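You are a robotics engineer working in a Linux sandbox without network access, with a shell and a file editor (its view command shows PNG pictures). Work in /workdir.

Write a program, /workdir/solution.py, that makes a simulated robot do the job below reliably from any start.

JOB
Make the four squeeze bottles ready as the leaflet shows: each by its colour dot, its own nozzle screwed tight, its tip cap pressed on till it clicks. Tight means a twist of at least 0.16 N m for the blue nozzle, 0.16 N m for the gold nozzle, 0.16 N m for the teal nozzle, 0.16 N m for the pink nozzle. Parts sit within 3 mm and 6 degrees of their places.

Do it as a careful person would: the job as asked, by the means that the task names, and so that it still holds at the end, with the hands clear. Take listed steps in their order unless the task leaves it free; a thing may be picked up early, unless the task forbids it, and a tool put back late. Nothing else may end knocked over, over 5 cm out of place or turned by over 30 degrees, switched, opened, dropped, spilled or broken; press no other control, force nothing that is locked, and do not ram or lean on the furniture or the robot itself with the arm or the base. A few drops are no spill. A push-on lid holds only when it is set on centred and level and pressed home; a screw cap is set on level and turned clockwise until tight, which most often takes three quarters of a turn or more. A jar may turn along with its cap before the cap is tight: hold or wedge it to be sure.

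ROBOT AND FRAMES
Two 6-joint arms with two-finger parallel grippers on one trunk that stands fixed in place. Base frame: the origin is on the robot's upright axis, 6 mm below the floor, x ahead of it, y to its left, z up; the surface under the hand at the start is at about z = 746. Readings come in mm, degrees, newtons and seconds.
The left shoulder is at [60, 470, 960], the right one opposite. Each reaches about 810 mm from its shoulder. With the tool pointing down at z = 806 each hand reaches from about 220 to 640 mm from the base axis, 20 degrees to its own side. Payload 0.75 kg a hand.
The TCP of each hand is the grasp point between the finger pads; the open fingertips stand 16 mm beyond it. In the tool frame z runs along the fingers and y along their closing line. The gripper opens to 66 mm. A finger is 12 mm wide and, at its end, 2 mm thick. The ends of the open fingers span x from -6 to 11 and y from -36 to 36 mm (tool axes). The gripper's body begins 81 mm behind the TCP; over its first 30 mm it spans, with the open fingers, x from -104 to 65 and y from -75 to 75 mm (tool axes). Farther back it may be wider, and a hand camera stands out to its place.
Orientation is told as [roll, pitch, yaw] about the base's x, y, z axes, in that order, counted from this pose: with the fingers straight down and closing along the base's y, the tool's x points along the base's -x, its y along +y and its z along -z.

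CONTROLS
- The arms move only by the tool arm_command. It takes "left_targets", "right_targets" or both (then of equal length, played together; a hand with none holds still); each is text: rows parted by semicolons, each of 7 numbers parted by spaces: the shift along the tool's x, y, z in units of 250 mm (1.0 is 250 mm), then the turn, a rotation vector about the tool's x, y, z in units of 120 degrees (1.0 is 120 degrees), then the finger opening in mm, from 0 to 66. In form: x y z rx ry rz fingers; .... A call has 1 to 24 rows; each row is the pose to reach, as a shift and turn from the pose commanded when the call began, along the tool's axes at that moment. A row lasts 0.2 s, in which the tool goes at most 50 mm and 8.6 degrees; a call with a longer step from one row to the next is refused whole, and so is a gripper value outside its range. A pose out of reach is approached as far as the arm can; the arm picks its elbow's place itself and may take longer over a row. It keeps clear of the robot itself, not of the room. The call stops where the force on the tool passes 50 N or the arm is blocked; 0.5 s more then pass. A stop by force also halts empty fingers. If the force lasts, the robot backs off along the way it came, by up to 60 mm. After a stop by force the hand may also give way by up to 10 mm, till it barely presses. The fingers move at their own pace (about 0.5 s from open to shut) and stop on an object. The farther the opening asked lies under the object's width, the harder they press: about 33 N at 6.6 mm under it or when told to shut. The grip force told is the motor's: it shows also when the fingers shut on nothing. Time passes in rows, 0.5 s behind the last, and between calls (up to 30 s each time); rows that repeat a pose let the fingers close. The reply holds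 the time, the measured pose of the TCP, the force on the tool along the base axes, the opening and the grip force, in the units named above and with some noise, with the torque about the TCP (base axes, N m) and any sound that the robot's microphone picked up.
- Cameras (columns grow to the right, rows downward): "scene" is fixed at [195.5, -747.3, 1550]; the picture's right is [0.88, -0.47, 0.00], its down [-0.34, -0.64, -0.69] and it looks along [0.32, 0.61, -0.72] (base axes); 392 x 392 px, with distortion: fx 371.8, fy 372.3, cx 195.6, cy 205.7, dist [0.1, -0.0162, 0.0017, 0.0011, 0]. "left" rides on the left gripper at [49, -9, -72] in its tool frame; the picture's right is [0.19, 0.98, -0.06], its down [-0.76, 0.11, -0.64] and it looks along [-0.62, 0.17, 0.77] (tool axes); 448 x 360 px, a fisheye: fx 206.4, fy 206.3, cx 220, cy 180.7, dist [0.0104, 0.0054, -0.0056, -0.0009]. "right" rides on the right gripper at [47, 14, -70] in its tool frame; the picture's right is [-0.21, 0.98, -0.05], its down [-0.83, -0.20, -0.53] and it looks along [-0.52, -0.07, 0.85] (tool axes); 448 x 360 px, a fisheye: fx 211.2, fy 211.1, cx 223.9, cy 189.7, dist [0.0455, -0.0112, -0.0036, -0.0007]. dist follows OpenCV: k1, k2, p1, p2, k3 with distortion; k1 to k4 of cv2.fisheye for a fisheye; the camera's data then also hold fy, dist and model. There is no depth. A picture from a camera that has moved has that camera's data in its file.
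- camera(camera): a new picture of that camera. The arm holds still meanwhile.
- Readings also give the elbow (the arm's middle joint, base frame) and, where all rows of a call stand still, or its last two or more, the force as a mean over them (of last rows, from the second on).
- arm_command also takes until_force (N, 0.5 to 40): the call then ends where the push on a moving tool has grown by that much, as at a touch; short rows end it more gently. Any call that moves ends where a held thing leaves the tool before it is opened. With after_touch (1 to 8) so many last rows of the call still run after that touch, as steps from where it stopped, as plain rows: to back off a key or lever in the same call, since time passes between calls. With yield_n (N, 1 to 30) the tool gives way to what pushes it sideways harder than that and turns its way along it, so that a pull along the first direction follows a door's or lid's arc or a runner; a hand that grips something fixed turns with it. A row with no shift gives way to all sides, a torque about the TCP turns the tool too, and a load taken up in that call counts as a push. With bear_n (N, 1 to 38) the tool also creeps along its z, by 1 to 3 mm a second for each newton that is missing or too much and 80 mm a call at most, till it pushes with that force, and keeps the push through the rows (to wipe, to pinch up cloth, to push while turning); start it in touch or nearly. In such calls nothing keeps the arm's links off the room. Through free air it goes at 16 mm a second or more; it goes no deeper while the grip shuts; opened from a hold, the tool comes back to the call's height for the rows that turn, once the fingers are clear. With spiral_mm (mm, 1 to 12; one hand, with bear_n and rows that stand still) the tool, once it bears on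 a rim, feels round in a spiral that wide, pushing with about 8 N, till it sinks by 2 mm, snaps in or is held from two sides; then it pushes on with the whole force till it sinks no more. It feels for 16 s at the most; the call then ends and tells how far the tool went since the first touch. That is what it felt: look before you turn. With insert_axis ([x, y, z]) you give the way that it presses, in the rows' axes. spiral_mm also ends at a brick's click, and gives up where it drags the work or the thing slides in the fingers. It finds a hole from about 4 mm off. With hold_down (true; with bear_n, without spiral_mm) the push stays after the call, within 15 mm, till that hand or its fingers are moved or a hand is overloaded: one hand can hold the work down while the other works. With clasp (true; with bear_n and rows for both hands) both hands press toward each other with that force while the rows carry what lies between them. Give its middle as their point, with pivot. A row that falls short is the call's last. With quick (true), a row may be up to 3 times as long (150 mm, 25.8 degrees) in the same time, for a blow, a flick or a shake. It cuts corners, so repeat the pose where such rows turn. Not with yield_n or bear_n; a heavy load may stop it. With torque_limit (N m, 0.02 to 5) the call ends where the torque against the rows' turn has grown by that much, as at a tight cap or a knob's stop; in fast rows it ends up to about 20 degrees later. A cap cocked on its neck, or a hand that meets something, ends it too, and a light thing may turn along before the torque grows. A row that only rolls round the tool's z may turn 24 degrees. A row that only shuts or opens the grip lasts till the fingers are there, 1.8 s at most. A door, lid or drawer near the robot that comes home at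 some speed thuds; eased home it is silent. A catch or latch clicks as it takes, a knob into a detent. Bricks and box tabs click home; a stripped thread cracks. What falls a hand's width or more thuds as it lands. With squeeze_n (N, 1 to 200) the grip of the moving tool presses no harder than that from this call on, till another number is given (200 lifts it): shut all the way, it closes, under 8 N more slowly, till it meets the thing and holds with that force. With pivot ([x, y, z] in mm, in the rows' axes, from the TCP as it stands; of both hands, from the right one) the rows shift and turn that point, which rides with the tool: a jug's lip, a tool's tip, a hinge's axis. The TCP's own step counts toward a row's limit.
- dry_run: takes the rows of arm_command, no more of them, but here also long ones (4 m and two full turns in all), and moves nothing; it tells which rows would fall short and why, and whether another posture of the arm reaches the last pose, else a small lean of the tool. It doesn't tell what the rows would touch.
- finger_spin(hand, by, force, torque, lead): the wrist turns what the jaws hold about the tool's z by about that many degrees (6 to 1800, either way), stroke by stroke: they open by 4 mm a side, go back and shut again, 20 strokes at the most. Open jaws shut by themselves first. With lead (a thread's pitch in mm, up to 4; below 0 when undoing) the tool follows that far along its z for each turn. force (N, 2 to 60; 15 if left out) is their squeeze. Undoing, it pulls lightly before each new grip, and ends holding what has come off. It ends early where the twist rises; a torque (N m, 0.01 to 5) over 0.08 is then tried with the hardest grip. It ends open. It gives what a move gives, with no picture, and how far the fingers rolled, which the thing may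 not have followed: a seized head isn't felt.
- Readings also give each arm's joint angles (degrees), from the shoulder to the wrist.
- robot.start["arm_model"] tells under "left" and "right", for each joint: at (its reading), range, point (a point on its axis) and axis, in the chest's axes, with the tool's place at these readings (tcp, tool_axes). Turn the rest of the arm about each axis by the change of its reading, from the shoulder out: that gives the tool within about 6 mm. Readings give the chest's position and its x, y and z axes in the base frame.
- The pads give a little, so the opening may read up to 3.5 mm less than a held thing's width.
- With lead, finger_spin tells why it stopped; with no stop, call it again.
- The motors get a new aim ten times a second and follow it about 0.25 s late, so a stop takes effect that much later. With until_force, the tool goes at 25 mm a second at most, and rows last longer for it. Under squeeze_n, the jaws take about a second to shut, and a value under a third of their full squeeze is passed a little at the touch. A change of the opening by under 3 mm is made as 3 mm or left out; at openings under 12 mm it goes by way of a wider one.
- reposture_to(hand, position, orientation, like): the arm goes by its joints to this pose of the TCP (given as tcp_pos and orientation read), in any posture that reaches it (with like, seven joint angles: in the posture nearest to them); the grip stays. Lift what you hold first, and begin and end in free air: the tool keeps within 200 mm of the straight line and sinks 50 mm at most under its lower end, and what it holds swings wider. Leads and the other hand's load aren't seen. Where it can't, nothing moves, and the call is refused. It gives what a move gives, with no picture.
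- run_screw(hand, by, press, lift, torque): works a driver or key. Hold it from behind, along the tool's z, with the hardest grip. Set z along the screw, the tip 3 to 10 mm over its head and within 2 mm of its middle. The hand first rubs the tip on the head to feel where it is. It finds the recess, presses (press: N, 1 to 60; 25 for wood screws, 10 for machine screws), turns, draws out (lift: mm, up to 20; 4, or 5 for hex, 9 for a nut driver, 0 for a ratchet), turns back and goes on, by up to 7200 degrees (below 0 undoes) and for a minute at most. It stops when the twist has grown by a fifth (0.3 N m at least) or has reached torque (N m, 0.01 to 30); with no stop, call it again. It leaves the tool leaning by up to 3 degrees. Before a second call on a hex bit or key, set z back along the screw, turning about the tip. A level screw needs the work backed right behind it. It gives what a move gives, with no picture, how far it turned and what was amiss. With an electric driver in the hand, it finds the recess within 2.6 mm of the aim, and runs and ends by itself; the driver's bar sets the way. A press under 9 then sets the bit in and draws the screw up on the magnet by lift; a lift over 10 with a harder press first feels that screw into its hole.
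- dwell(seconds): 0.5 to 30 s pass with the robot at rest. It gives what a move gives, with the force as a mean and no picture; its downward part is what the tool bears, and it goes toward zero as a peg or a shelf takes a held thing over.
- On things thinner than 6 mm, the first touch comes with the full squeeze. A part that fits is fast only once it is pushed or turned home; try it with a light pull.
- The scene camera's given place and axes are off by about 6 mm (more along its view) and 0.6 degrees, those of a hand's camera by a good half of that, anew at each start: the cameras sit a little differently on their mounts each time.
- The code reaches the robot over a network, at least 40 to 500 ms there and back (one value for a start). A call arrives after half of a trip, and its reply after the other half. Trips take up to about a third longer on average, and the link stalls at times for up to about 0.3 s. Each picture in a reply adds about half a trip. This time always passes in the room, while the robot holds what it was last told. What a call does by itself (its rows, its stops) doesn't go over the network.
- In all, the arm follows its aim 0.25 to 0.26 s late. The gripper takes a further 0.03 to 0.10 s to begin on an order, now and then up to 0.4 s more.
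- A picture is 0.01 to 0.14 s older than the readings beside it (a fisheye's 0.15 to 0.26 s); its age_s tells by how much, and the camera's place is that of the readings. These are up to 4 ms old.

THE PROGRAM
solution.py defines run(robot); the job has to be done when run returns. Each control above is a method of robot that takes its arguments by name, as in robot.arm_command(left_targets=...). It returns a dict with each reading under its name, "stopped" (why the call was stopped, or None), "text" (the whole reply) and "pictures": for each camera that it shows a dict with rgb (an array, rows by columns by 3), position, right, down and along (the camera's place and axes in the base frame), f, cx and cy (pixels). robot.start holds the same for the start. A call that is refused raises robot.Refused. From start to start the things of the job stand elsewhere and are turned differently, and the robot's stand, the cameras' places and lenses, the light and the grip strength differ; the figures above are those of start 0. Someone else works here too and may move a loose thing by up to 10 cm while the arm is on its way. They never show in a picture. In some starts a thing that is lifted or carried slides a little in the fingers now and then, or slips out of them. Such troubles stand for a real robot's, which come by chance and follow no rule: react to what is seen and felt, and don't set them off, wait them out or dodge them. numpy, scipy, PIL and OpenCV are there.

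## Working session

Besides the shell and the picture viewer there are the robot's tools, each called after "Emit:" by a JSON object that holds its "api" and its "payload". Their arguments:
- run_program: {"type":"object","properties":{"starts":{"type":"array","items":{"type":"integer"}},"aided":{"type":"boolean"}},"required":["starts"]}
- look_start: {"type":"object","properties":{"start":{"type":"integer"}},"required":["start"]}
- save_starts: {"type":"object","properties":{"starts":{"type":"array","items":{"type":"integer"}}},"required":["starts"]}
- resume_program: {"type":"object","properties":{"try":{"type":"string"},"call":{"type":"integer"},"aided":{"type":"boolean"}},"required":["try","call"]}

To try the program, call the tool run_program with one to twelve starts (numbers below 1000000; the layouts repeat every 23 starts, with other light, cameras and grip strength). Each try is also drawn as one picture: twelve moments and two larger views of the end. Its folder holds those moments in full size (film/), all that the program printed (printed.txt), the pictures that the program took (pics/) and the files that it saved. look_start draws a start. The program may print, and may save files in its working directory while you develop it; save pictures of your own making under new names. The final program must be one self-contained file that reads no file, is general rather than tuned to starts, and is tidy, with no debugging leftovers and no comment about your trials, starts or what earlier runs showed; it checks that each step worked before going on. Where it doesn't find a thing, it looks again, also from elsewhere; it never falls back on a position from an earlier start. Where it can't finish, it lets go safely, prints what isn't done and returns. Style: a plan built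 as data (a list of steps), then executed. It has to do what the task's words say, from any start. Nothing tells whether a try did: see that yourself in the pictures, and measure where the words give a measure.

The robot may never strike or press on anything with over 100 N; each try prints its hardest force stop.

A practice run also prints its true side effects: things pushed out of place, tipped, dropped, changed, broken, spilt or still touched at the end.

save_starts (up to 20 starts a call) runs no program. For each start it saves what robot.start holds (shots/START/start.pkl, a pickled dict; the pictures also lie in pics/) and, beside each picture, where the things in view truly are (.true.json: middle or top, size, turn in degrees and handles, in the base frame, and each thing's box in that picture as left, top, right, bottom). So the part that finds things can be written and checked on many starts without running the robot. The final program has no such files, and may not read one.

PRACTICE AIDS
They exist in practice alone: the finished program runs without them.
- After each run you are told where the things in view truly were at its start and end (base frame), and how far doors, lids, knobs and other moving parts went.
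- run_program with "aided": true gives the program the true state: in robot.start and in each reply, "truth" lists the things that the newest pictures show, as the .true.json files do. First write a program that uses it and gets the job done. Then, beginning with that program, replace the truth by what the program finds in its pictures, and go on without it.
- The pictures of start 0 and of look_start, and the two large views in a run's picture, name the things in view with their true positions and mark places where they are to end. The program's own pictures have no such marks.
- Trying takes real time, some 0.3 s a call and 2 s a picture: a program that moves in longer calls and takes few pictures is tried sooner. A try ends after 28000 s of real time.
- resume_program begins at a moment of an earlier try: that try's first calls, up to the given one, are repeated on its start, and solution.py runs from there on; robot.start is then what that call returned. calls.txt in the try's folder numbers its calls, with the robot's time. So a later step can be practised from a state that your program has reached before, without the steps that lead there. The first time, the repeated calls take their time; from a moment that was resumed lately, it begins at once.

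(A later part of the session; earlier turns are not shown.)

View /workdir/v/a.png

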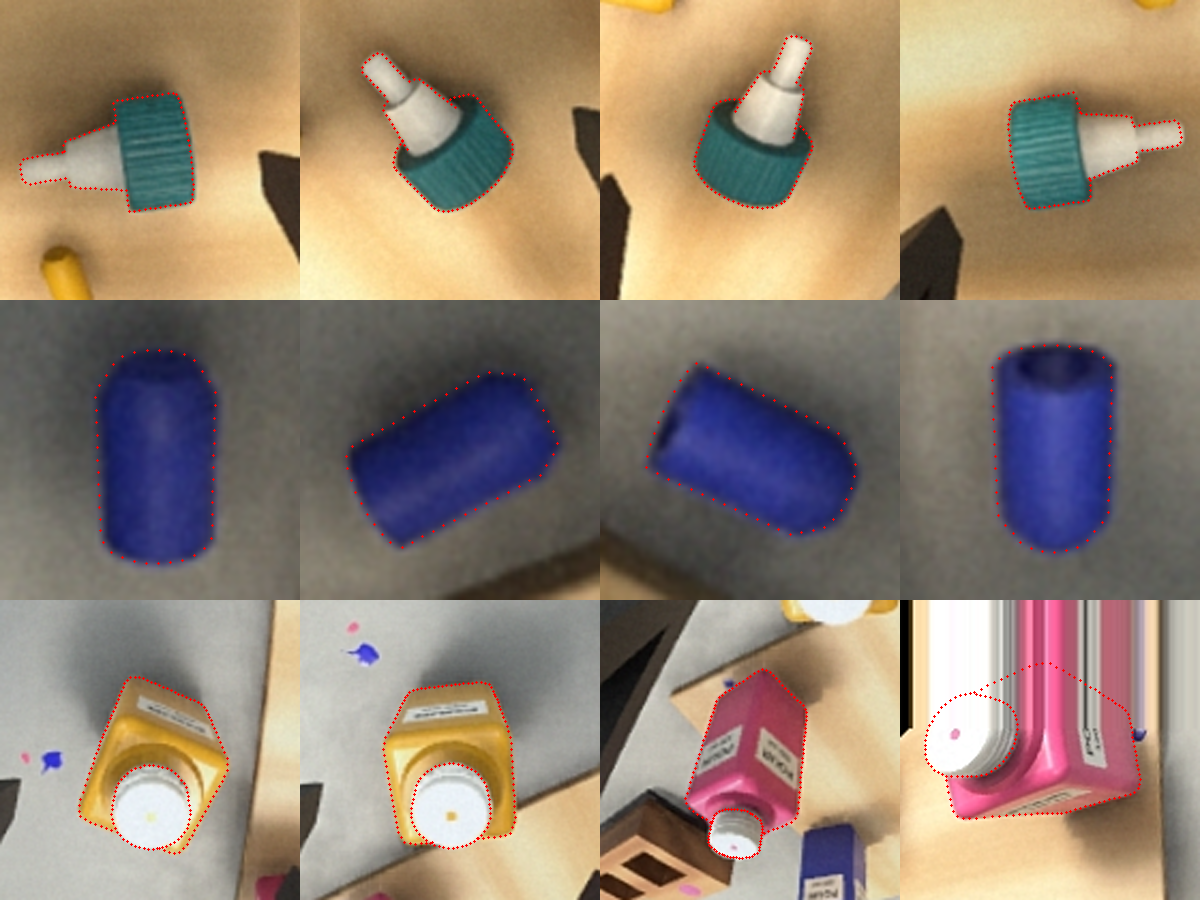

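```bash
cd /workdir && ls && cat build.sh && cat src/p1_geometry.py src/p2_kinematics.py
```

```text
__pycache__
build.sh
exp
mont.py
pics
runs
shots
solution.py
src
start0
tab.py
v
#!/bin/bash
# build.sh [extra files appended after the program]
cd /workdir; cat src/p*.py "$@" > solution.py; python3 -m py_compile solution.py
"""Readies four squeeze bottles: each into its pocket, nozzle screwed tight, tip cap clicked on.

The hands first calibrate themselves on the holder and survey the table. The job is then a list of
steps; every step looks for its part, carries it (with regrasps or a change of hands where reach or
the part's attitude call for it), fits it and checks the result. Units are mm, degrees and newtons.
"""
import itertools
from dataclasses import dataclass, field
from functools import cached_property

import cv2
import numpy as np
from scipy.spatial import ConvexHull
from scipy.spatial.transform import Rotation

HANDS = ("left", "right")
COLOURS = ("pink", "teal", "gold", "blue")
UP = np.array([0.0, 0.0, 1.0])


class Setback(Exception):
    """A step did not work out; it may be tried again."""


# ------------------------------------------------------------------------------------------------
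# Geometry. Poses are 4 x 4 matrices; all helpers also take stacks of them.
# ------------------------------------------------------------------------------------------------

def norm(v):
    return np.linalg.norm(v, axis=-1)


def unit(v):
    return v / (norm(v)[..., None] + 1e-12)


def turn(vector):
    vector = np.asarray(vector, float)
    matrices = Rotation.from_rotvec(vector.reshape(-1, 3), degrees=True).as_matrix()
    return matrices.reshape(vector.shape[:-1] + (3, 3))


def turn_vector(matrix):
    return Rotation.from_matrix(matrix.reshape(-1, 3, 3)).as_rotvec(degrees=True).reshape(matrix.shape[:-1])


def about(axis, angle):
    """The rotation about the axis "x", "y" or "z"."""
    k = "xyz".index(axis)
    i, j = (k + 1) % 3, (k + 2) % 3
    angle = np.radians(angle)
    matrix = np.zeros(np.shape(angle) + (3, 3))
    matrix[..., k, k] = 1
    matrix[..., i, i] = matrix[..., j, j] = np.cos(angle)
    matrix[..., j, i] = np.sin(angle)
    matrix[..., i, j] = -np.sin(angle)
    return matrix


def frame(position=(0, 0, 0), rotation=np.eye(3)):
    position = np.asarray(position, float)
    pose = np.zeros(np.broadcast_shapes(position.shape[:-1], rotation.shape[:-2]) + (4, 4))
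    pose[..., :3, :3], pose[..., :3, 3], pose[..., 3, 3] = rotation, position, 1
    return pose


def place(pose):
    return pose[..., :3, 3]


def axes(pose):
    return pose[..., :3, :3]


def inverse(pose):
    back = axes(pose).swapaxes(-1, -2)
    return frame(-(back @ place(pose)[..., None])[..., 0], back)


def carry(pose, points):
    """Rows of points from the pose's frame into the frame that the pose is given in."""
    return np.asarray(points, float) @ axes(pose).swapaxes(-1, -2) + place(pose)[..., None, :]


def shifted(pose, shift):
    return frame(place(pose) + shift, axes(pose))


def nudged(pose, change):
    """The pose shifted by change[:3] and turned by change[3:] about its own origin."""
    return frame(place(pose) + change[..., :3], turn(change[..., 3:]) @ axes(pose))


def gap(pose, other):
    """The nudge that takes other to pose."""
    return np.concatenate([place(pose) - place(other), turn_vector(axes(pose) @ axes(other).swapaxes(-1, -2))], -1)


def heading(v):
    return np.degrees(np.arctan2(v[..., 1], v[..., 0]))


def lean(pose):
    """The angle between the pose's z axis and straight up."""
    return np.degrees(np.arccos(np.clip(pose[..., 2, 2], -1, 1)))


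def wrap(angle, period=360):
    return (angle + period / 2) % period - period / 2


def tool_axes(azimuth, tilt, roll=0):
    """The tool pointing down, rolled about itself, then with its fingers swung towards the azimuth."""
    return about("z", azimuth) @ about("y", np.negative(tilt)) @ about("z", roll) @ about("y", 180)


def grid(*values):
    """All combinations of the values, one to a row."""
    return np.stack(np.meshgrid(*values, indexing="ij"), -1).reshape(-1, len(values)).astype(float)


# ------------------------------------------------------------------------------------------------
# Kinematics
# ------------------------------------------------------------------------------------------------

UPPER_ARM, FOREARM, HAND_LENGTH, ELBOW_CRANK = 305.85, 300.0, 199.7, 11.23

# What the readings miss, and how large each part is expected to be.
ERROR_SIZES = np.concatenate([
    [0.4, 0.3, 0.4, 1.5, 1.5, 1.5],      # zero of each joint
    [0.3, 0.3, 0.3, 0.4, 0.4, 0.3],      # drift of each joint per radian
    [0.3, 0.3, 0.3, 0.3],                # sag of shoulder, elbow, forearm and wrist
    [3.0, 3.0, 3.0, 0.5, 0.5, 0.5],      # place of the arm on the trunk
    [3.0, 3.0, 4.0, 0.35, 0.35, 0.35],   # place of the camera on the hand
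])


class Kinematics:
    """One arm's geometry, with what calibration has learnt about its errors."""

    def __init__(self, shoulder, camera_mount):
        self.shoulder, self.camera_mount = np.array(shoulder, float), camera_mount
        self.errors = np.zeros(len(ERROR_SIZES))

    def links(self, q):
        """The poses of elbow, wrist and tool."""
        waist = about("z", q[..., 0])
        elbow = self.shoulder + UPPER_ARM * (waist @ about("y", q[..., 1] + ELBOW_CRANK))[..., 2]
        forearm = waist @ about("y", q[..., 1] + q[..., 2])
        wrist = frame(elbow + FOREARM * forearm[..., 2], forearm @ about("z", q[..., 3]))
        tool = axes(wrist) @ about("y", q[..., 4]) @ about("z", q[..., 5])
        return frame(elbow, forearm), wrist, frame(place(wrist) + HAND_LENGTH * tool[..., 2], tool)

    def read_pose(self, q):
        return self.links(q)[2]

    def read_joints(self, pose):
        """The joints at which the robot would read this pose; NaN where it is out of reach."""
        wrist = place(pose) - HAND_LENGTH * pose[..., :3, 2] - self.shoulder
        cosine = (norm(wrist) ** 2 - UPPER_ARM ** 2 - FOREARM ** 2) / (2 * UPPER_ARM * FOREARM)
        bend = np.arccos(np.where(np.abs(cosine) < 1.01, np.clip(cosine, -1, 1), np.nan))
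        raised = (np.arctan2(norm(wrist[..., :2]), wrist[..., 2])
                  - np.arctan2(FOREARM * np.sin(bend), UPPER_ARM + FOREARM * np.cos(bend)))
        waist, raised, bend = heading(wrist), np.degrees(raised), np.degrees(bend)
        rest = (about("z", waist) @ about("y", raised + bend)).swapaxes(-1, -2) @ axes(pose)
        return np.stack([waist, raised - ELBOW_CRANK, bend + ELBOW_CRANK, heading(rest[..., 2]), lean(rest),
                         heading(rest[..., 2, :] * [-1, 1, 1])], -1)

    def true_pose(self, q, errors=None):
        errors = self.errors if errors is None else errors
        elbow, wrist, tool = self.links(q)
        mass = place(wrist) + 100 * tool[..., :3, 2]
        hinges = [(self.shoulder, elbow[..., :3, 1], 500), (place(elbow), elbow[..., :3, 1], 300),
                  (place(wrist), wrist[..., :3, 2], 100), (place(wrist), wrist[..., :3, 1], 100)]
        load = np.stack([np.cross(mass - at, axis)[..., 2] / lever for at, axis, lever in hinges], -1)
        q = q + errors[..., 0:6] + errors[..., 6:12] * np.radians(q - [0, 30, 70, 0, 60, 0])
        q[..., 1:5] += errors[..., 12:16] * load
        base = frame(self.shoulder)
        return nudged(base, errors[..., 16:22]) @ inverse(base) @ self.read_pose(q)

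    def true_mount(self, errors=None):
        return nudged(self.camera_mount, (self.errors if errors is None else errors)[..., 22:28])

    def joints_for(self, pose):
        """The joint readings at which the tool truly has this pose."""
        q = self.read_joints(pose)
        for _ in range(2):
            q = self.read_joints(pose @ inverse(self.true_pose(q)) @ self.read_pose(q))
        return q
```

```bash
cd /workdir && cat src/p3_views.py src/p4_holder.py
```

```text
# ------------------------------------------------------------------------------------------------
# Pictures
# ------------------------------------------------------------------------------------------------

# Cross sections of a finger: tool z, its span in x, and its span in y outward from the pad's tip.
FINGER = np.array([[16, -3, 6.5, 0, 1.5], [-30, -22, 16, 3.5, 23], [-42, -29, 26, 4.5, 27], [-76, -27, 22, 6, 28]])


def camera_pose(picture):
    rotation = np.array([picture["right"], picture["down"], picture["along"]], float).T
    return frame(picture["position"], turn(turn_vector(rotation)))


def sample(image, pixels, smooth=cv2.INTER_LINEAR):
    pixels = np.asarray(pixels, np.float32)
    flat = pixels.ndim == 2
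    values = cv2.remap(image, pixels[None] if flat else pixels, None, smooth)
    return values[0] if flat else values


def fill(mask, pixels, value=1):
    """Paints the convex hull of the pixels."""
    hull = cv2.convexHull(np.clip(pixels, -4000, 4000).astype(np.float32))
    cv2.fillConvexPoly(mask, np.round(hull * 16).astype(np.int32), value, shift=4)


class View:
    """A picture from a hand's fisheye camera, with the state of the hand when it was taken."""

    def __init__(self, picture, kinematics, joints, opening):
        self.kinematics, self.joints, self.opening = kinematics, joints, opening
        self.focal = np.array([picture["f"], picture["fy"]])
        self.centre = np.array([picture["cx"], picture["cy"]])
        self.lens = np.r_[np.asarray(picture["dist"], float)[::-1], 1]
        self.raw = np.asarray(picture["rgb"], np.uint8)
        self.rgb = cv2.GaussianBlur(self.raw.astype(np.float32), (0, 0), 0.7)
        self.locate()

    def locate(self):
        """Works out where the camera was, and which pixels the fingers and the lens leave free."""
        self.tool = self.kinematics.true_pose(self.joints)
        self.pose = self.tool @ self.kinematics.true_mount()
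        hidden = np.zeros(self.raw.shape[:2], np.uint8)
        levels = np.linspace(0, len(FINGER) - 1, 4 * len(FINGER) - 3)
        sections = np.stack([np.interp(levels, range(len(FINGER)), column) for column in FINGER.T], -1)
        for side in (-1, 1):
            rings = [self.project(carry(self.tool, grid(np.linspace(x0, x1, 4), side * (self.opening / 2 + np.array([y0, y1])), [z])))
                     for z, x0, x1, y0, y1 in sections]
            for pair in zip(rings, rings[1:]):
                fill(hidden, np.vstack(pair))
        self.fingers = hidden
        rows, columns = np.indices(hidden.shape)
        off_axis = np.hypot(columns - self.centre[0], rows - self.centre[1])
        radii = off_axis.astype(int).ravel()
        lit = np.bincount(radii, self.rgb.max(2).ravel() > 25) / np.maximum(np.bincount(radii), 1)
        hidden = hidden | (off_axis > np.flatnonzero(lit > 0.2).max() - 2)
        self.free = 1 - cv2.dilate(hidden, np.ones((5, 5)), borderType=cv2.BORDER_CONSTANT, borderValue=1)

    @cached_property
    def tints(self):
        """For each colour, how strongly each pixel has it, whatever the light and the colour cast."""
        pixels = self.rgb[::4, ::4][self.free[::4, ::4] > 0]
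        brightest = pixels.max(1)
        grey = pixels[(pixels.min(1) > 0.78 * brightest) & (brightest > 70) & (brightest < 245)]
        cast = np.median(grey / grey.mean(1, keepdims=True), 0) if len(grey) > 100 else 1
        r, g, b = cv2.split(self.rgb / np.float32(cast))
        top, low = np.maximum(np.maximum(r, g), b) + 12, np.minimum(np.minimum(r, g), b)
        tints = {"blue": (b - np.maximum(r, g)) / top,
                 "teal": (np.minimum(g, 1.15 * b) - r) / top,
                 "pink": np.minimum(r - g, 3 * (b - g)) / top,
                 "gold": np.minimum(np.minimum(r, g) - b, 4 * g - 1.7 * r) / (g + 12),
                 "white": 0.5 * low / top + low / 300}
        return {name: np.maximum(tint, 0) for name, tint in tints.items()}

    def project(self, points):
        local = (points - place(self.pose)) @ axes(self.pose)
        off = np.hypot(local[..., 0], local[..., 1]) + 1e-9
        angle = np.arctan2(off, local[..., 2])
        bent = angle * np.polyval(self.lens, np.minimum(angle, 1.4) ** 2)
        return local[..., :2] * (bent / off)[..., None] * self.focal + self.centre

    def rays(self, pixels):
        flat = (np.asarray(pixels, float) - self.centre) / self.focal
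        angle = bent = norm(flat)
        for _ in range(6):
            angle = bent / np.polyval(self.lens, np.minimum(angle, 1.4) ** 2)
        return np.concatenate([unit(flat) * np.sin(angle)[..., None], np.cos(angle)[..., None]], -1) @ axes(self.pose).T

    def on_level(self, pixels, height):
        """Where the pixels' rays meet a level plane; very far off for rays that do not."""
        rays = self.rays(pixels)
        return place(self.pose) + rays * ((height - self.pose[2, 3]) / np.minimum(rays[..., 2], -1e-3))[..., None]

    def sees(self, points):
        return sample(self.free, self.project(points), cv2.INTER_NEAREST) > 0


@dataclass
class Fit:
    """A shape's pose as fitted to edges."""
    pose: np.ndarray
    information: np.ndarray
    hits: float      # edge points that lie where the shape puts them
    tried: int       # edge points that were in sight

    @property
    def quality(self):
        return self.hits / (self.tried + 4)


def find_edges(shape, pose, view, reach, free):
    """Searches across the shape's outline; gives its points, the edges found, their normals and weights."""
    points, outward, along, kinds = shape.outline(carry(inverse(pose), [place(view.pose)])[0])
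    pixels, outer, onward = view.project(carry(pose, np.stack([points, points + 0.1 * outward, points + 0.1 * along])))
    normals = unit((onward - pixels)[:, ::-1] * [1, -1])
    normals *= np.sign(np.sum(normals * (outer - pixels), 1))[:, None]
    steps = np.arange(-reach - 2.5, reach + 2.6, 0.5)
    lines = pixels[:, None] + steps[:, None] * normals[:, None]
    clear = sample(free, lines, cv2.INTER_NEAREST) > 0
    middle = len(steps) // 2
    in_sight = clear[:, middle - 2:middle + 3].all(1)
    slope, merit = shape.edge_signal(view, lines, kinds)
    best = 1 + (merit * slope * clear[:, 4:-4])[:, 1:-1].argmax(1)
    rows = np.arange(len(best))
    for _ in range(2):
        best = np.clip(best + np.stack([slope[rows, best + k] for k in (-1, 0, 1)]).argmax(0) - 1, 1, slope.shape[1] - 2)
    before, peak, after = (slope[rows, best + k] for k in (-1, 0, 1))
    offset = steps[best + 4] + 0.25 * np.clip((before - after) / np.minimum(before - 2 * peak + after, -1e-6), -2, 2)
    weight = np.clip(peak * merit[rows, best] / 6 - 0.4, 0, 1) * (peak >= np.maximum(before, after))
    return tuple(a[in_sight] for a in (points, pixels + offset[:, None] * normals, normals, weight))


def fit_shape(shape, pose, views, spread, reaches=(4, 3, 2, 1.5), masks=None, expected=None):
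    """Moves the shape onto its edges in the views.

    spread holds the directions (columns, as nudges) in which the pose may leave the expected one,
    each as long as is usual; six numbers stand for the base axes.
    """
    spread = np.diag(spread) if np.ndim(spread) == 1 else spread
    prior = np.linalg.inv(spread @ spread.T)
    expected = pose if expected is None else expected
    masks = masks or [view.free for view in views]
    trials = np.vstack([np.zeros(6), 0.01 * np.eye(6)])
    for reach in reaches:
        edges = [find_edges(shape, pose, view, reach, mask) for view, mask in zip(views, masks)]
        found = np.concatenate([weight for *_, weight in edges])
        for tolerance in (reach, reach / 2, reach / 3.5):
            poses = nudged(pose, trials)
            misses = np.hstack([np.sum((view.project(carry(poses, points)) - pixels) * normals, -1)
                                for view, (points, pixels, normals, _) in zip(views, edges)])
            slopes = (misses[1:] - misses[0]) / 0.01
            weight = found / (1 + (misses[0] / tolerance) ** 2) ** 2 / 0.4 ** 2
            information = slopes * weight @ slopes.T
            pose = nudged(pose, -np.linalg.solve(information + prior, slopes * weight @ misses[0] + prior @ gap(pose, expected)))
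    return Fit(pose, information, np.sum(found * np.exp(-(misses[0] / 0.8) ** 2)), len(found))


# ------------------------------------------------------------------------------------------------
# The holder, which is also the target that the hands calibrate on
# ------------------------------------------------------------------------------------------------

USUAL_TABLE, USUAL_SCALE = 742.0, 0.97


class HolderShape:
    """The holder's top face: four square pockets in a row along x, and a colour dot beside each."""

    # How the colour changes on the way out of a pocket.
    BRIGHTER = np.array([0.7, 0.6, 0.4])

    def __init__(self, scale):
        self.scale = scale
        row = 66 * (np.arange(4) - 1.5)
        self.pockets, self.dots = scale * grid(row, [8], [0]), scale * grid(row, [-30], [0])
        self.pocket_half, self.dot_radius, self.depth = 20.65 * scale, 9.5 * scale, 26 * scale
        self.half, self.height = scale * np.array([135, 45, 0]), 40 * scale
        parts = [self._border(centre, np.array([self.pocket_half] * 2 + [0]), 6, 0) for centre in self.pockets]
        parts.append(self._border(np.zeros(3), self.half, 12, 1))
        around = about("z", np.arange(0, 360, 30))
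        parts += [(dot + self.dot_radius * around[..., 0], around[..., 0], around[..., 1], np.ones(len(around)))
                  for dot in self.dots]
        self._outline = [np.concatenate(column) for column in zip(*parts)]

    @staticmethod
    def _border(centre, half, count, kind):
        sides = about("z", np.repeat([0, 90, 180, 270], count))
        steps = np.tile(np.linspace(-0.8, 0.8, count), 4)[:, None]
        return centre + half * (sides[..., 0] + steps * sides[..., 1]), sides[..., 0], sides[..., 1], np.full(4 * count, kind)

    def outline(self, eye):
        return self._outline

    def edge_signal(self, view, lines, kinds):
        colours = sample(view.rgb, lines, cv2.INTER_CUBIC)
        change = colours[:, 5:-3] - colours[:, 3:-5]
        slope = np.where(kinds[:, None] == 0, change @ self.BRIGHTER, norm(change))
        return slope, np.ones_like(slope)


def search_holder(view, shape, height):
    """Finds the holder anywhere in a view, as four dark squares in a row in wood."""
    cell = 3
    xs, ys = np.arange(200, 900, cell), np.arange(-600, 600, cell)
    spots = grid(xs, ys, [height]).reshape(len(xs), len(ys), 3)
    flat, seen = sample(view.rgb, view.project(spots)) + 1, view.sees(spots)
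    red = np.log(flat[..., 0] + 10)
    wood = (seen & (flat[..., 0] > 1.2 * flat[..., 2])).astype(np.float32)
    inner = cv2.blur(red, (8, 8))
    around = [np.round(10.5 * about("z", angle)[:2, 0]).astype(int) for angle in range(0, 360, 30)]
    rim = np.sort([np.roll(cv2.blur(red, (2, 2)), step, (0, 1)) for step in around], 0)[2]
    dark = np.clip(rim - inner, 0, 1) * np.mean([np.roll(wood, step, (0, 1)) for step in around], 0) ** 2 * seen
    dark = cv2.GaussianBlur(dark, (0, 0), 1.5)
    peaks = np.argwhere((dark == cv2.dilate(dark, np.ones((11, 11)))) & (dark > 0.08))
    rows = []
    for a, b in itertools.combinations(peaks, 2):
        if 155 < cell * norm(b - a) < 235:
            values = dark[tuple(np.round(np.linspace(a, b, 7)).astype(int).T)]
            rows.append((values[::2].min() - values[1::2].max(), spots[tuple(a)], spots[tuple(b)]))
    fits = []
    for strength, a, b in sorted(rows, key=lambda row: -row[0])[:2]:
        if strength < 0.05:
            break
        eye = place(view.pose)
        middle = eye + ((a + b) / 2 - eye) * np.ptp(shape.pockets[:, 0]) / norm(b - a)
        for way in (b - a, a - b):
            guess = frame(middle, about("z", heading(way))) @ frame(-shape.pockets.mean(0))
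            fits.append(fit_shape(shape, guess, [view], [20, 20, 20, 4, 4, 4], reaches=(4, 4, 3, 2, 1.5)))
    best = max(fits, key=lambda fit: fit.hits, default=None)
    return best if best and best.quality > 0.72 and best.hits > 100 else None


class Calibration:
    """Solves for the holder's pose and size and both arms' errors from all sightings of the holder."""

    def __init__(self, kinematics):
        self.kinematics, self.sightings = kinematics, []
        self.shape, self.pose = HolderShape(USUAL_SCALE), None

    @property
    def table(self):
        return USUAL_TABLE if self.pose is None else self.pose[2, 3] - self.shape.height

    def add(self, view, fit):
        lever = np.eye(6)
        lever[:3, 3:] = np.radians(np.cross(place(fit.pose) - place(view.pose), np.eye(3)))
        jitter = lever * [0.3, 0.3, 0.3, 0.08, 0.08, 0.08]
        doubt = np.linalg.inv(fit.information + 1e-4 * np.eye(6)) + jitter @ jitter.T
        seen = inverse(view.pose) @ fit.pose
        self.sightings.append((view.kinematics, view.joints, frame(place(seen) / self.shape.scale, axes(seen)),
                               np.linalg.inv(np.linalg.cholesky(doubt))))
        if self.pose is None:
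            self.pose = frame(place(fit.pose), about("z", heading(fit.pose[:3, 0])))
        self.solve()

    def _misses(self, unknowns):
        holder = frame(unknowns[:, None, :3], about("z", unknowns[:, None, 3]))
        misses = []
        for kinematics, errors in zip(self.kinematics, np.split(unknowns[:, None, 5:], 2, -1)):
            own = [sighting[1:] for sighting in self.sightings if sighting[0] is kinematics]
            if own:
                joints, seen, trust = map(np.array, zip(*own))
                errors = errors * ERROR_SIZES
                found = (kinematics.true_pose(joints, errors) @ kinematics.true_mount(errors)
                         @ frame(place(seen) * unknowns[:, None, 4:5] / 100, axes(seen)))
                misses.append((trust @ gap(found, holder)[..., None])[..., 0])
        return np.concatenate(misses, 1)

    def solve(self):
        unknowns = np.concatenate([place(self.pose), [heading(self.pose[:3, 0]), 100 * self.shape.scale],
                                   *(kinematics.errors / ERROR_SIZES for kinematics in self.kinematics)])
        count = len(unknowns)
        usual, pull = np.zeros(count), np.ones(count)
        usual[4], pull[:5] = 100 * USUAL_SCALE, [0, 0, 0, 0, 0.1]
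        for _ in range(3):
            misses = self._misses(unknowns + np.vstack([np.zeros(count), 0.01 * np.eye(count)]))
            weight = np.repeat(1 / (1 + (norm(misses[0]) / 6) ** 2), 6)
            misses = misses.reshape(count + 1, -1)
            slopes = (misses[1:] - misses[0]) / 0.01
            unknowns -= np.linalg.solve(slopes * weight @ slopes.T + np.diag(pull),
                                        slopes * weight @ misses[0] + pull * (unknowns - usual))
        self.pose, self.shape = frame(unknowns[:3], about("z", unknowns[3])), HolderShape(unknowns[4] / 100)
        for kinematics, errors in zip(self.kinematics, np.split(unknowns[5:], 2)):
            kinematics.errors = errors * ERROR_SIZES
```

```bash
cd /workdir && cat src/p5_parts.py src/p6_arm.py exp/dev.py exp/e1.py exp/lib.py
```

```text
# ------------------------------------------------------------------------------------------------
# The loose parts. A part's z axis points up when it is fitted; its origin is the middle of its
# coloured body.
# ------------------------------------------------------------------------------------------------

class Piece:
    """A convex piece of one colour."""

    def __init__(self, corners, colour):
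        self.corners, self.colour = corners, colour
        self.middle = corners.mean(0)
        self.faces = np.unique(ConvexHull(corners).equations.round(5), axis=0)

    def outline(self, eye):
        forward = unit(self.middle - eye)
        across = np.linalg.svd(forward[None])[2][1:]
        offsets = self.corners - eye
        flat = offsets @ across.T / np.maximum(offsets @ forward, 1)[:, None]
        loop = self.corners[cv2.convexHull(flat.astype(np.float32) * 100, returnPoints=False)[:, 0]]
        sides = np.roll(loop, -1, 0) - loop
        lengths = norm(sides @ across.T) + 1e-9
        ends = np.cumsum(lengths)
        marks = np.linspace(0, ends[-1], int(np.clip(ends[-1] / 1.3, 16, 100)), endpoint=False)
        side = np.searchsorted(ends, marks, side="right")
        points = loop[side] + sides[side] * (1 - (ends[side] - marks) / lengths[side])[:, None]
        return points, unit(points - self.middle), unit(sides[side])

    def met_at(self, eye, points):
        """How far along the way from the eye to each point the piece is met; infinite if it is not."""
        speed = (points - eye) @ self.faces[:, :3].T + 1e-12
        times = -(self.faces[:, :3] @ eye + self.faces[:, 3]) / speed
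        enters, leaves = np.where(speed < 0, times, 0).max(1), np.where(speed > 0, times, np.inf).min(1)
        return np.where(enters < leaves, enters, np.inf)


class Solid:
    """A shape made of convex pieces."""

    def __init__(self, pieces):
        self.pieces = pieces
        self.corners = np.vstack([piece.corners for piece in pieces])

    def outline(self, eye):
        outlines = []
        for index, piece in enumerate(self.pieces):
            points, outward, along = piece.outline(eye)
            shown = np.ones(len(points), bool)
            for other in self.pieces:
                if other is not piece:
                    met = other.met_at(eye, points + 0.4 * outward)
                    shown &= met == np.inf if other.colour == piece.colour else met > 1
            outlines.append((points[shown], outward[shown], along[shown], np.full(shown.sum(), index)))
        return [np.concatenate(column) for column in zip(*outlines)]

    def edge_signal(self, view, lines, kinds):
        colours = sample(view.rgb, lines, cv2.INTER_CUBIC)
        tint = np.choose(kinds[:, None], [sample(view.tints[piece.colour], lines) for piece in self.pieces])
        return norm(colours[:, 5:-3] - colours[:, 3:-5]), np.clip((tint[:, :-8] - tint[:, 8:]) / 0.2, 0, 1)


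def lathe(profile):
    """The corners of a round piece, from (radius, height) pairs."""
    spokes = about("z", np.arange(0, 360, 11.25))[..., 0]
    return np.vstack([radius * spokes + height * UP for radius, height in profile])


def rounded_box(half, radius):
    ball = unit(grid([0, 1], [0, 1], [0, 1])[1:])
    return np.vstack([signs * (np.array(half) - radius + radius * ball) for signs in grid([-1, 1], [-1, 1], [-1, 1])])


# ------------------------------------------------------------------------------------------------
# Moving an arm
# ------------------------------------------------------------------------------------------------

WIDE_OPEN = 66.0
JOINT_LOW = np.array([-110, -60, 30, -125, 12, -165])
JOINT_HIGH = np.array([110, 66, 160, 125, 120, 165])


def joint_room(q):
    """How far the joints are inside the range that is used; negative outside it."""
    return np.nan_to_num(np.minimum(q - JOINT_LOW, JOINT_HIGH - q).min(-1), nan=-999)


class Arm:
    """One arm. Each joint lags its aim by a sag and a dead band, which the aims sent make up for."""

    DEAD_BAND = np.array([0.13, 1.1, 0.45, 0.28, 0.25, 0.22])
    SAG = np.array([0, 0.9, 0.25, 0, 0.45, 0])

    def __init__(self, robot, side):
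        self.robot, self.side, self.reply = robot, side, robot.start
        shoulder = np.add(robot.start["chest position"], robot.start["arm_model"][side]["point"][1])
        mount = inverse(self.read_pose) @ camera_pose(robot.start["pictures"][side])
        self.kinematics = Kinematics(shoulder, mount)
        self.outward = np.sign(shoulder[1])
        self.aim, self.sag, self.dead_band = self.joints, self.SAG.copy(), self.DEAD_BAND.copy()
        self.way = np.zeros(6)
        self.asked_opening = WIDE_OPEN

    def reading(self, name):
        return np.array(self.reply[f"{self.side}_{name}"], float)

    @property
    def read_pose(self):
        rotation = Rotation.from_euler("xyz", self.reading("orientation"), degrees=True).as_matrix()
        return frame(self.reading("tcp_pos"), rotation @ about("y", 180))

    @property
    def joints(self):
        return self.kinematics.read_joints(self.read_pose)

    @property
    def pose(self):
        return self.kinematics.true_pose(self.joints)

    @property
    def opening(self):
        return float(self.reading("grip_width"))

    def look(self):
        picture = self.robot.camera(camera=self.side)["pictures"][self.side]
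        return View(picture, self.kinematics, self.joints, self.opening)

    def anchor(self):
        """Aims the arm at where it is, so that its commanded pose is known."""
        self.aim = self.joints
        self.reply = self.robot.reposture_to(hand=self.side, position=self.reading("tcp_pos").tolist(),
                                             orientation=self.reading("orientation").tolist(),
                                             like=self.reading("joint angles").tolist())

    def facing(self, spot, distance, rotation):
        """The tool pose that has the spot in the open part of the camera's picture."""
        ahead = place(self.kinematics.true_mount()) + np.multiply.outer(distance, [-0.12, 0, 0.99])
        return frame(spot - (rotation @ ahead[..., None])[..., 0], rotation)

    def send(self, aims, **options):
        """Plays the joint aims, one to a row."""
        for first in range(0, len(aims), 24):
            batch = np.array(aims[first:first + 24])
            steps = inverse(self.kinematics.read_pose(self.aim)) @ self.kinematics.read_pose(batch)
            rows = np.c_[place(steps) / 250, turn_vector(axes(steps)) / 120, np.full(len(batch), self.asked_opening)]
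            targets = "; ".join(" ".join(f"{number:.6f}" for number in row) for row in rows)
            self.reply = self.robot.arm_command(**{f"{self.side}_targets": targets}, **options)
            self.aim = batch[-1]
            if self.reply["stopped"]:
                self.aim = self.joints
                raise Setback(f"the {self.side} arm {self.reply['stopped']}")

    def follow(self, path, free=True):
        """Goes through the rows of joints. A move through free air also updates sag and dead band."""
        start = self.joints
        ways = np.clip(np.diff(np.vstack([start, path]), axis=0) / 0.06, -1, 1)
        aims = np.vstack([start + 0.8 * ways[0] * self.dead_band, path + ways * self.dead_band]) - self.sag
        self.send(aims)
        if free:
            moved = (np.abs(ways[-1]) == 1) & (np.abs(self.joints - start) > 0.05)
            miss = np.clip(self.joints - path[-1], -0.6, 0.6)
            turned_back = moved & (ways[-1] * self.way < 0)
            self.sag += miss * np.where(turned_back, 0.2, 0.4)
            self.dead_band = np.clip(self.dead_band - 0.2 * miss * ways[-1] * turned_back, 0.5 * self.DEAD_BAND, 2 * self.DEAD_BAND)
            self.way = np.where(moved, ways[-1], self.way)

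    def swing(self, waypoints):
        """Goes by the joints through the waypoints, slowing down at the end."""
        path, last = [], self.joints
        for q in waypoints:
            steps = np.linspace(last, q, 21)
            poses = self.kinematics.read_pose(steps)
            change = gap(poses[1:], poses[:-1])
            count = int(20 * max(norm(change[:, :3]).max() / 30, norm(change[:, 3:]).max() / 5)) + 1
            path += list(np.linspace(last, q, count + 1)[1:])
            before, last = q + (last - q) / count / 3, q
        self.follow(np.array(path[:-1] + [before, last]))

    def line(self, target, step):
        """Rows of joints that lead straight to the target."""
        start = self.pose
        change = gap(target, start)
        count = int(max(norm(change[:3]) / step, norm(change[3:]) / 4)) + 1
        path = self.kinematics.joints_for(nudged(start, np.linspace(0, 1, count + 1)[1:, None] * change))
        if joint_room(path).min() < -8:
            raise Setback(f"the {self.side} arm cannot reach there")
        return path

    def slide(self, target, step=8.0, free=True):
        self.follow(self.line(target, step), free)

    def settle(self, target, tolerance=0.5):
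        """Homes in on the target through free air."""
        for _ in range(7):
            change = gap(target, self.pose)
            if norm(change[:3] * [1, 1, 0.7]) < tolerance and norm(change[3:]) < 1:
                return
            self.slide(target)

    def set_fingers(self, opening, squeeze=200):
        self.asked_opening = opening
        self.send([self.aim] * 2, squeeze_n=squeeze)


import pickle as _pk, time as _time, traceback as _tb, zlib as _z
np.set_printoptions(precision=2,suppress=True,linewidth=200)
class Logged:
    def __init__(s,r): s._r=r; s.start=r.start; s.Refused=r.Refused; s.state=dict(r.start); s.log=[('start',r.start)]; s.tag='view'; s.n=0; s.truth={t['name']:t for t in r.start.get('truth',[])}
    def __getattr__(s,k):
        f=getattr(s._r,k)
        def g(**kw):
            r=f(**kw); s.n+=1; s.state.update(r); s.truth.update({t['name']:t for t in r.get('truth',[])})
            if k=='camera': s.log.append((s.tag,dict(s.state,n=s.n)))
            return r
        return g
    def save(s): _pk.dump(s.log,open('log.pkl','wb'))
def survey(robot):
    arms={h:Arm(robot,h) for h in HANDS}; C=Calibration([a.kinematics for a in arms.values()])
    for a in arms.values():
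        a.home=a.kinematics.read_joints(frame([330,470*a.outward,1020],tool_axes(0,0))); a.anchor(); a.swing([a.home]); print(a.joints-a.aim,a.way)
    robot.tag='scene'; robot.camera(camera='scene')
    for a in arms.values():
        s=a.outward; robot.tag='survey'
        for x,y in [(330,450),(620,430),(620,170),(540,0),(540,-130),(330,170)]:
            spot=np.array([x,y*s,750.]); q=a.kinematics.joints_for(a.facing(spot,330,tool_axes(heading(spot-a.kinematics.shoulder),np.arange(0,60,3))))
            a.swing([q[np.argmax(joint_room(q)>10)]]); v=a.look(); f=search_holder(v,C.shape,C.table+C.shape.height)
            if f: C.add(v,f)
        a.swing([a.home])
    print('sightings',len(C.sightings))
    if C.pose is None: return
    for a in arms.values():
        robot.tag='view'; K=a.kinematics; H=place(C.pose); rng=np.random.default_rng(0); n=4000
        p=H+rng.uniform([-220,-220,130],[30,220,230],(n,3)); az=heading(p-K.shoulder); da=rng.uniform(-70,70,n)
        T=frame(p,tool_axes(az+da,rng.uniform(0,60,n),rng.uniform(-120,120,n)-da)); q=K.joints_for(T)
        ok=(joint_room(q)>5)&(p[:,0]<540); T=T[ok]; q=q[ok]
        v=a.look(); P=carry(v.tool@inverse(T),carry(C.pose,grid(np.linspace(-135,135,7),[-45,45],[0])))
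        ok=v.sees(P).all(1); T=T[ok]; q=q[ok]; d=norm(place(T@K.camera_mount)-H); ok=d<np.percentile(d,70); q=q[ok]; print(a.side,len(q),d.min())
        pick=[0]
        while len(pick)<8: pick.append(norm((q[:,None]-q[pick])*[2,1,1,1,1,.5]).min(1).argmax())
        for qq in sorted(q[pick],key=lambda x:x[5]):
            a.swing([qq]); v=a.look(); f=search_holder(v,C.shape,C.table+C.shape.height); print(a.joints-qq,f and round(f.quality,2))
            if f: C.add(v,f)
        a.swing([a.home]); print(a.sag,a.dead_band)
    return arms,C
def run(robot):
    robot=Logged(robot)
    try:
        arms,C=survey(robot); off=place(C.pose)-robot.truth['squeeze bottle holder']['centre']-[0,0,19.5]; print('off',off)
        robot.tag='close'
        for h,name,hs in (('right','teal nozzle',45),('right','blue tip cap',30),('left','gold squeeze bottle',85)):
            a=arms[h]; c=np.array(robot.truth[name]['centre'])+off; az=heading(c-a.kinematics.shoulder)
            for roll in (-120,-60,0,60,120):
                T=frame(c+[0,0,hs],tool_axes(az,0,roll)); a.swing([a.kinematics.joints_for(shifted(T,[0,0,20]))]); e=[]
                for i in range(5): a.slide(T); e.append(gap(a.pose,T)[:3])
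                print(*np.round(e,1)); a.look()
            a.swing([a.home])
    finally: robot.save()
import glob,pickle,sys,time,os
for _f in sorted(glob.glob('/workdir/src/p*.py')): exec(compile(open(_f).read(),_f,'exec'))
np.set_printoptions(precision=2,suppress=True,linewidth=200)
def load(run,name='log.pkl'): return pickle.load(open(f'/workdir/runs/{run}/{name}','rb'))
def show(name,ims,cols):
    ims=[np.ascontiguousarray(i).astype(np.uint8) for i in ims]
    while len(ims)%cols: ims.append(ims[0]*0)
    cv2.imwrite(f'/workdir/v/{name}.png',np.vstack([np.hstack(ims[i:i+cols]) for i in range(0,len(ims),cols)])[:,:,::-1])
def truths(L):
    T={}
    for tag,r in L:
        for t in r.get('truth') or []: T.setdefault(t['name'],t)
    return T
def rpose(r,h): return frame(r[h+'_tcp_pos'],Rotation.from_euler('xyz',r[h+'_orientation'],degrees=True).as_matrix()@about('y',180))
def kins(r): return {h:Kinematics([60,470 if h=='left' else -470,959.9],inverse(rpose(r,h))@camera_pose(r['pictures'][h])) for h in HANDS}
def mkview(K,r,h): return View(r['pictures'][h],K[h],K[h].read_joints(rpose(r,h)),r[h+'_grip_width'])
def calib(L,verbose=False):
    K=kins(L[0][1]); C=Calibration(list(K.values()))
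    for tag,r in L:
        if tag in('view','survey'):
            h=list(r['pictures'])[0]; v=mkview(K,r,h); f=search_holder(v,C.shape,C.table+C.shape.height)
            if verbose: print(tag[0]+h[0],'-' if f is None else '%.2f/%d'%(f.quality,f.hits),end=' ')
            if f: C.add(v,f)
    return K,C
```

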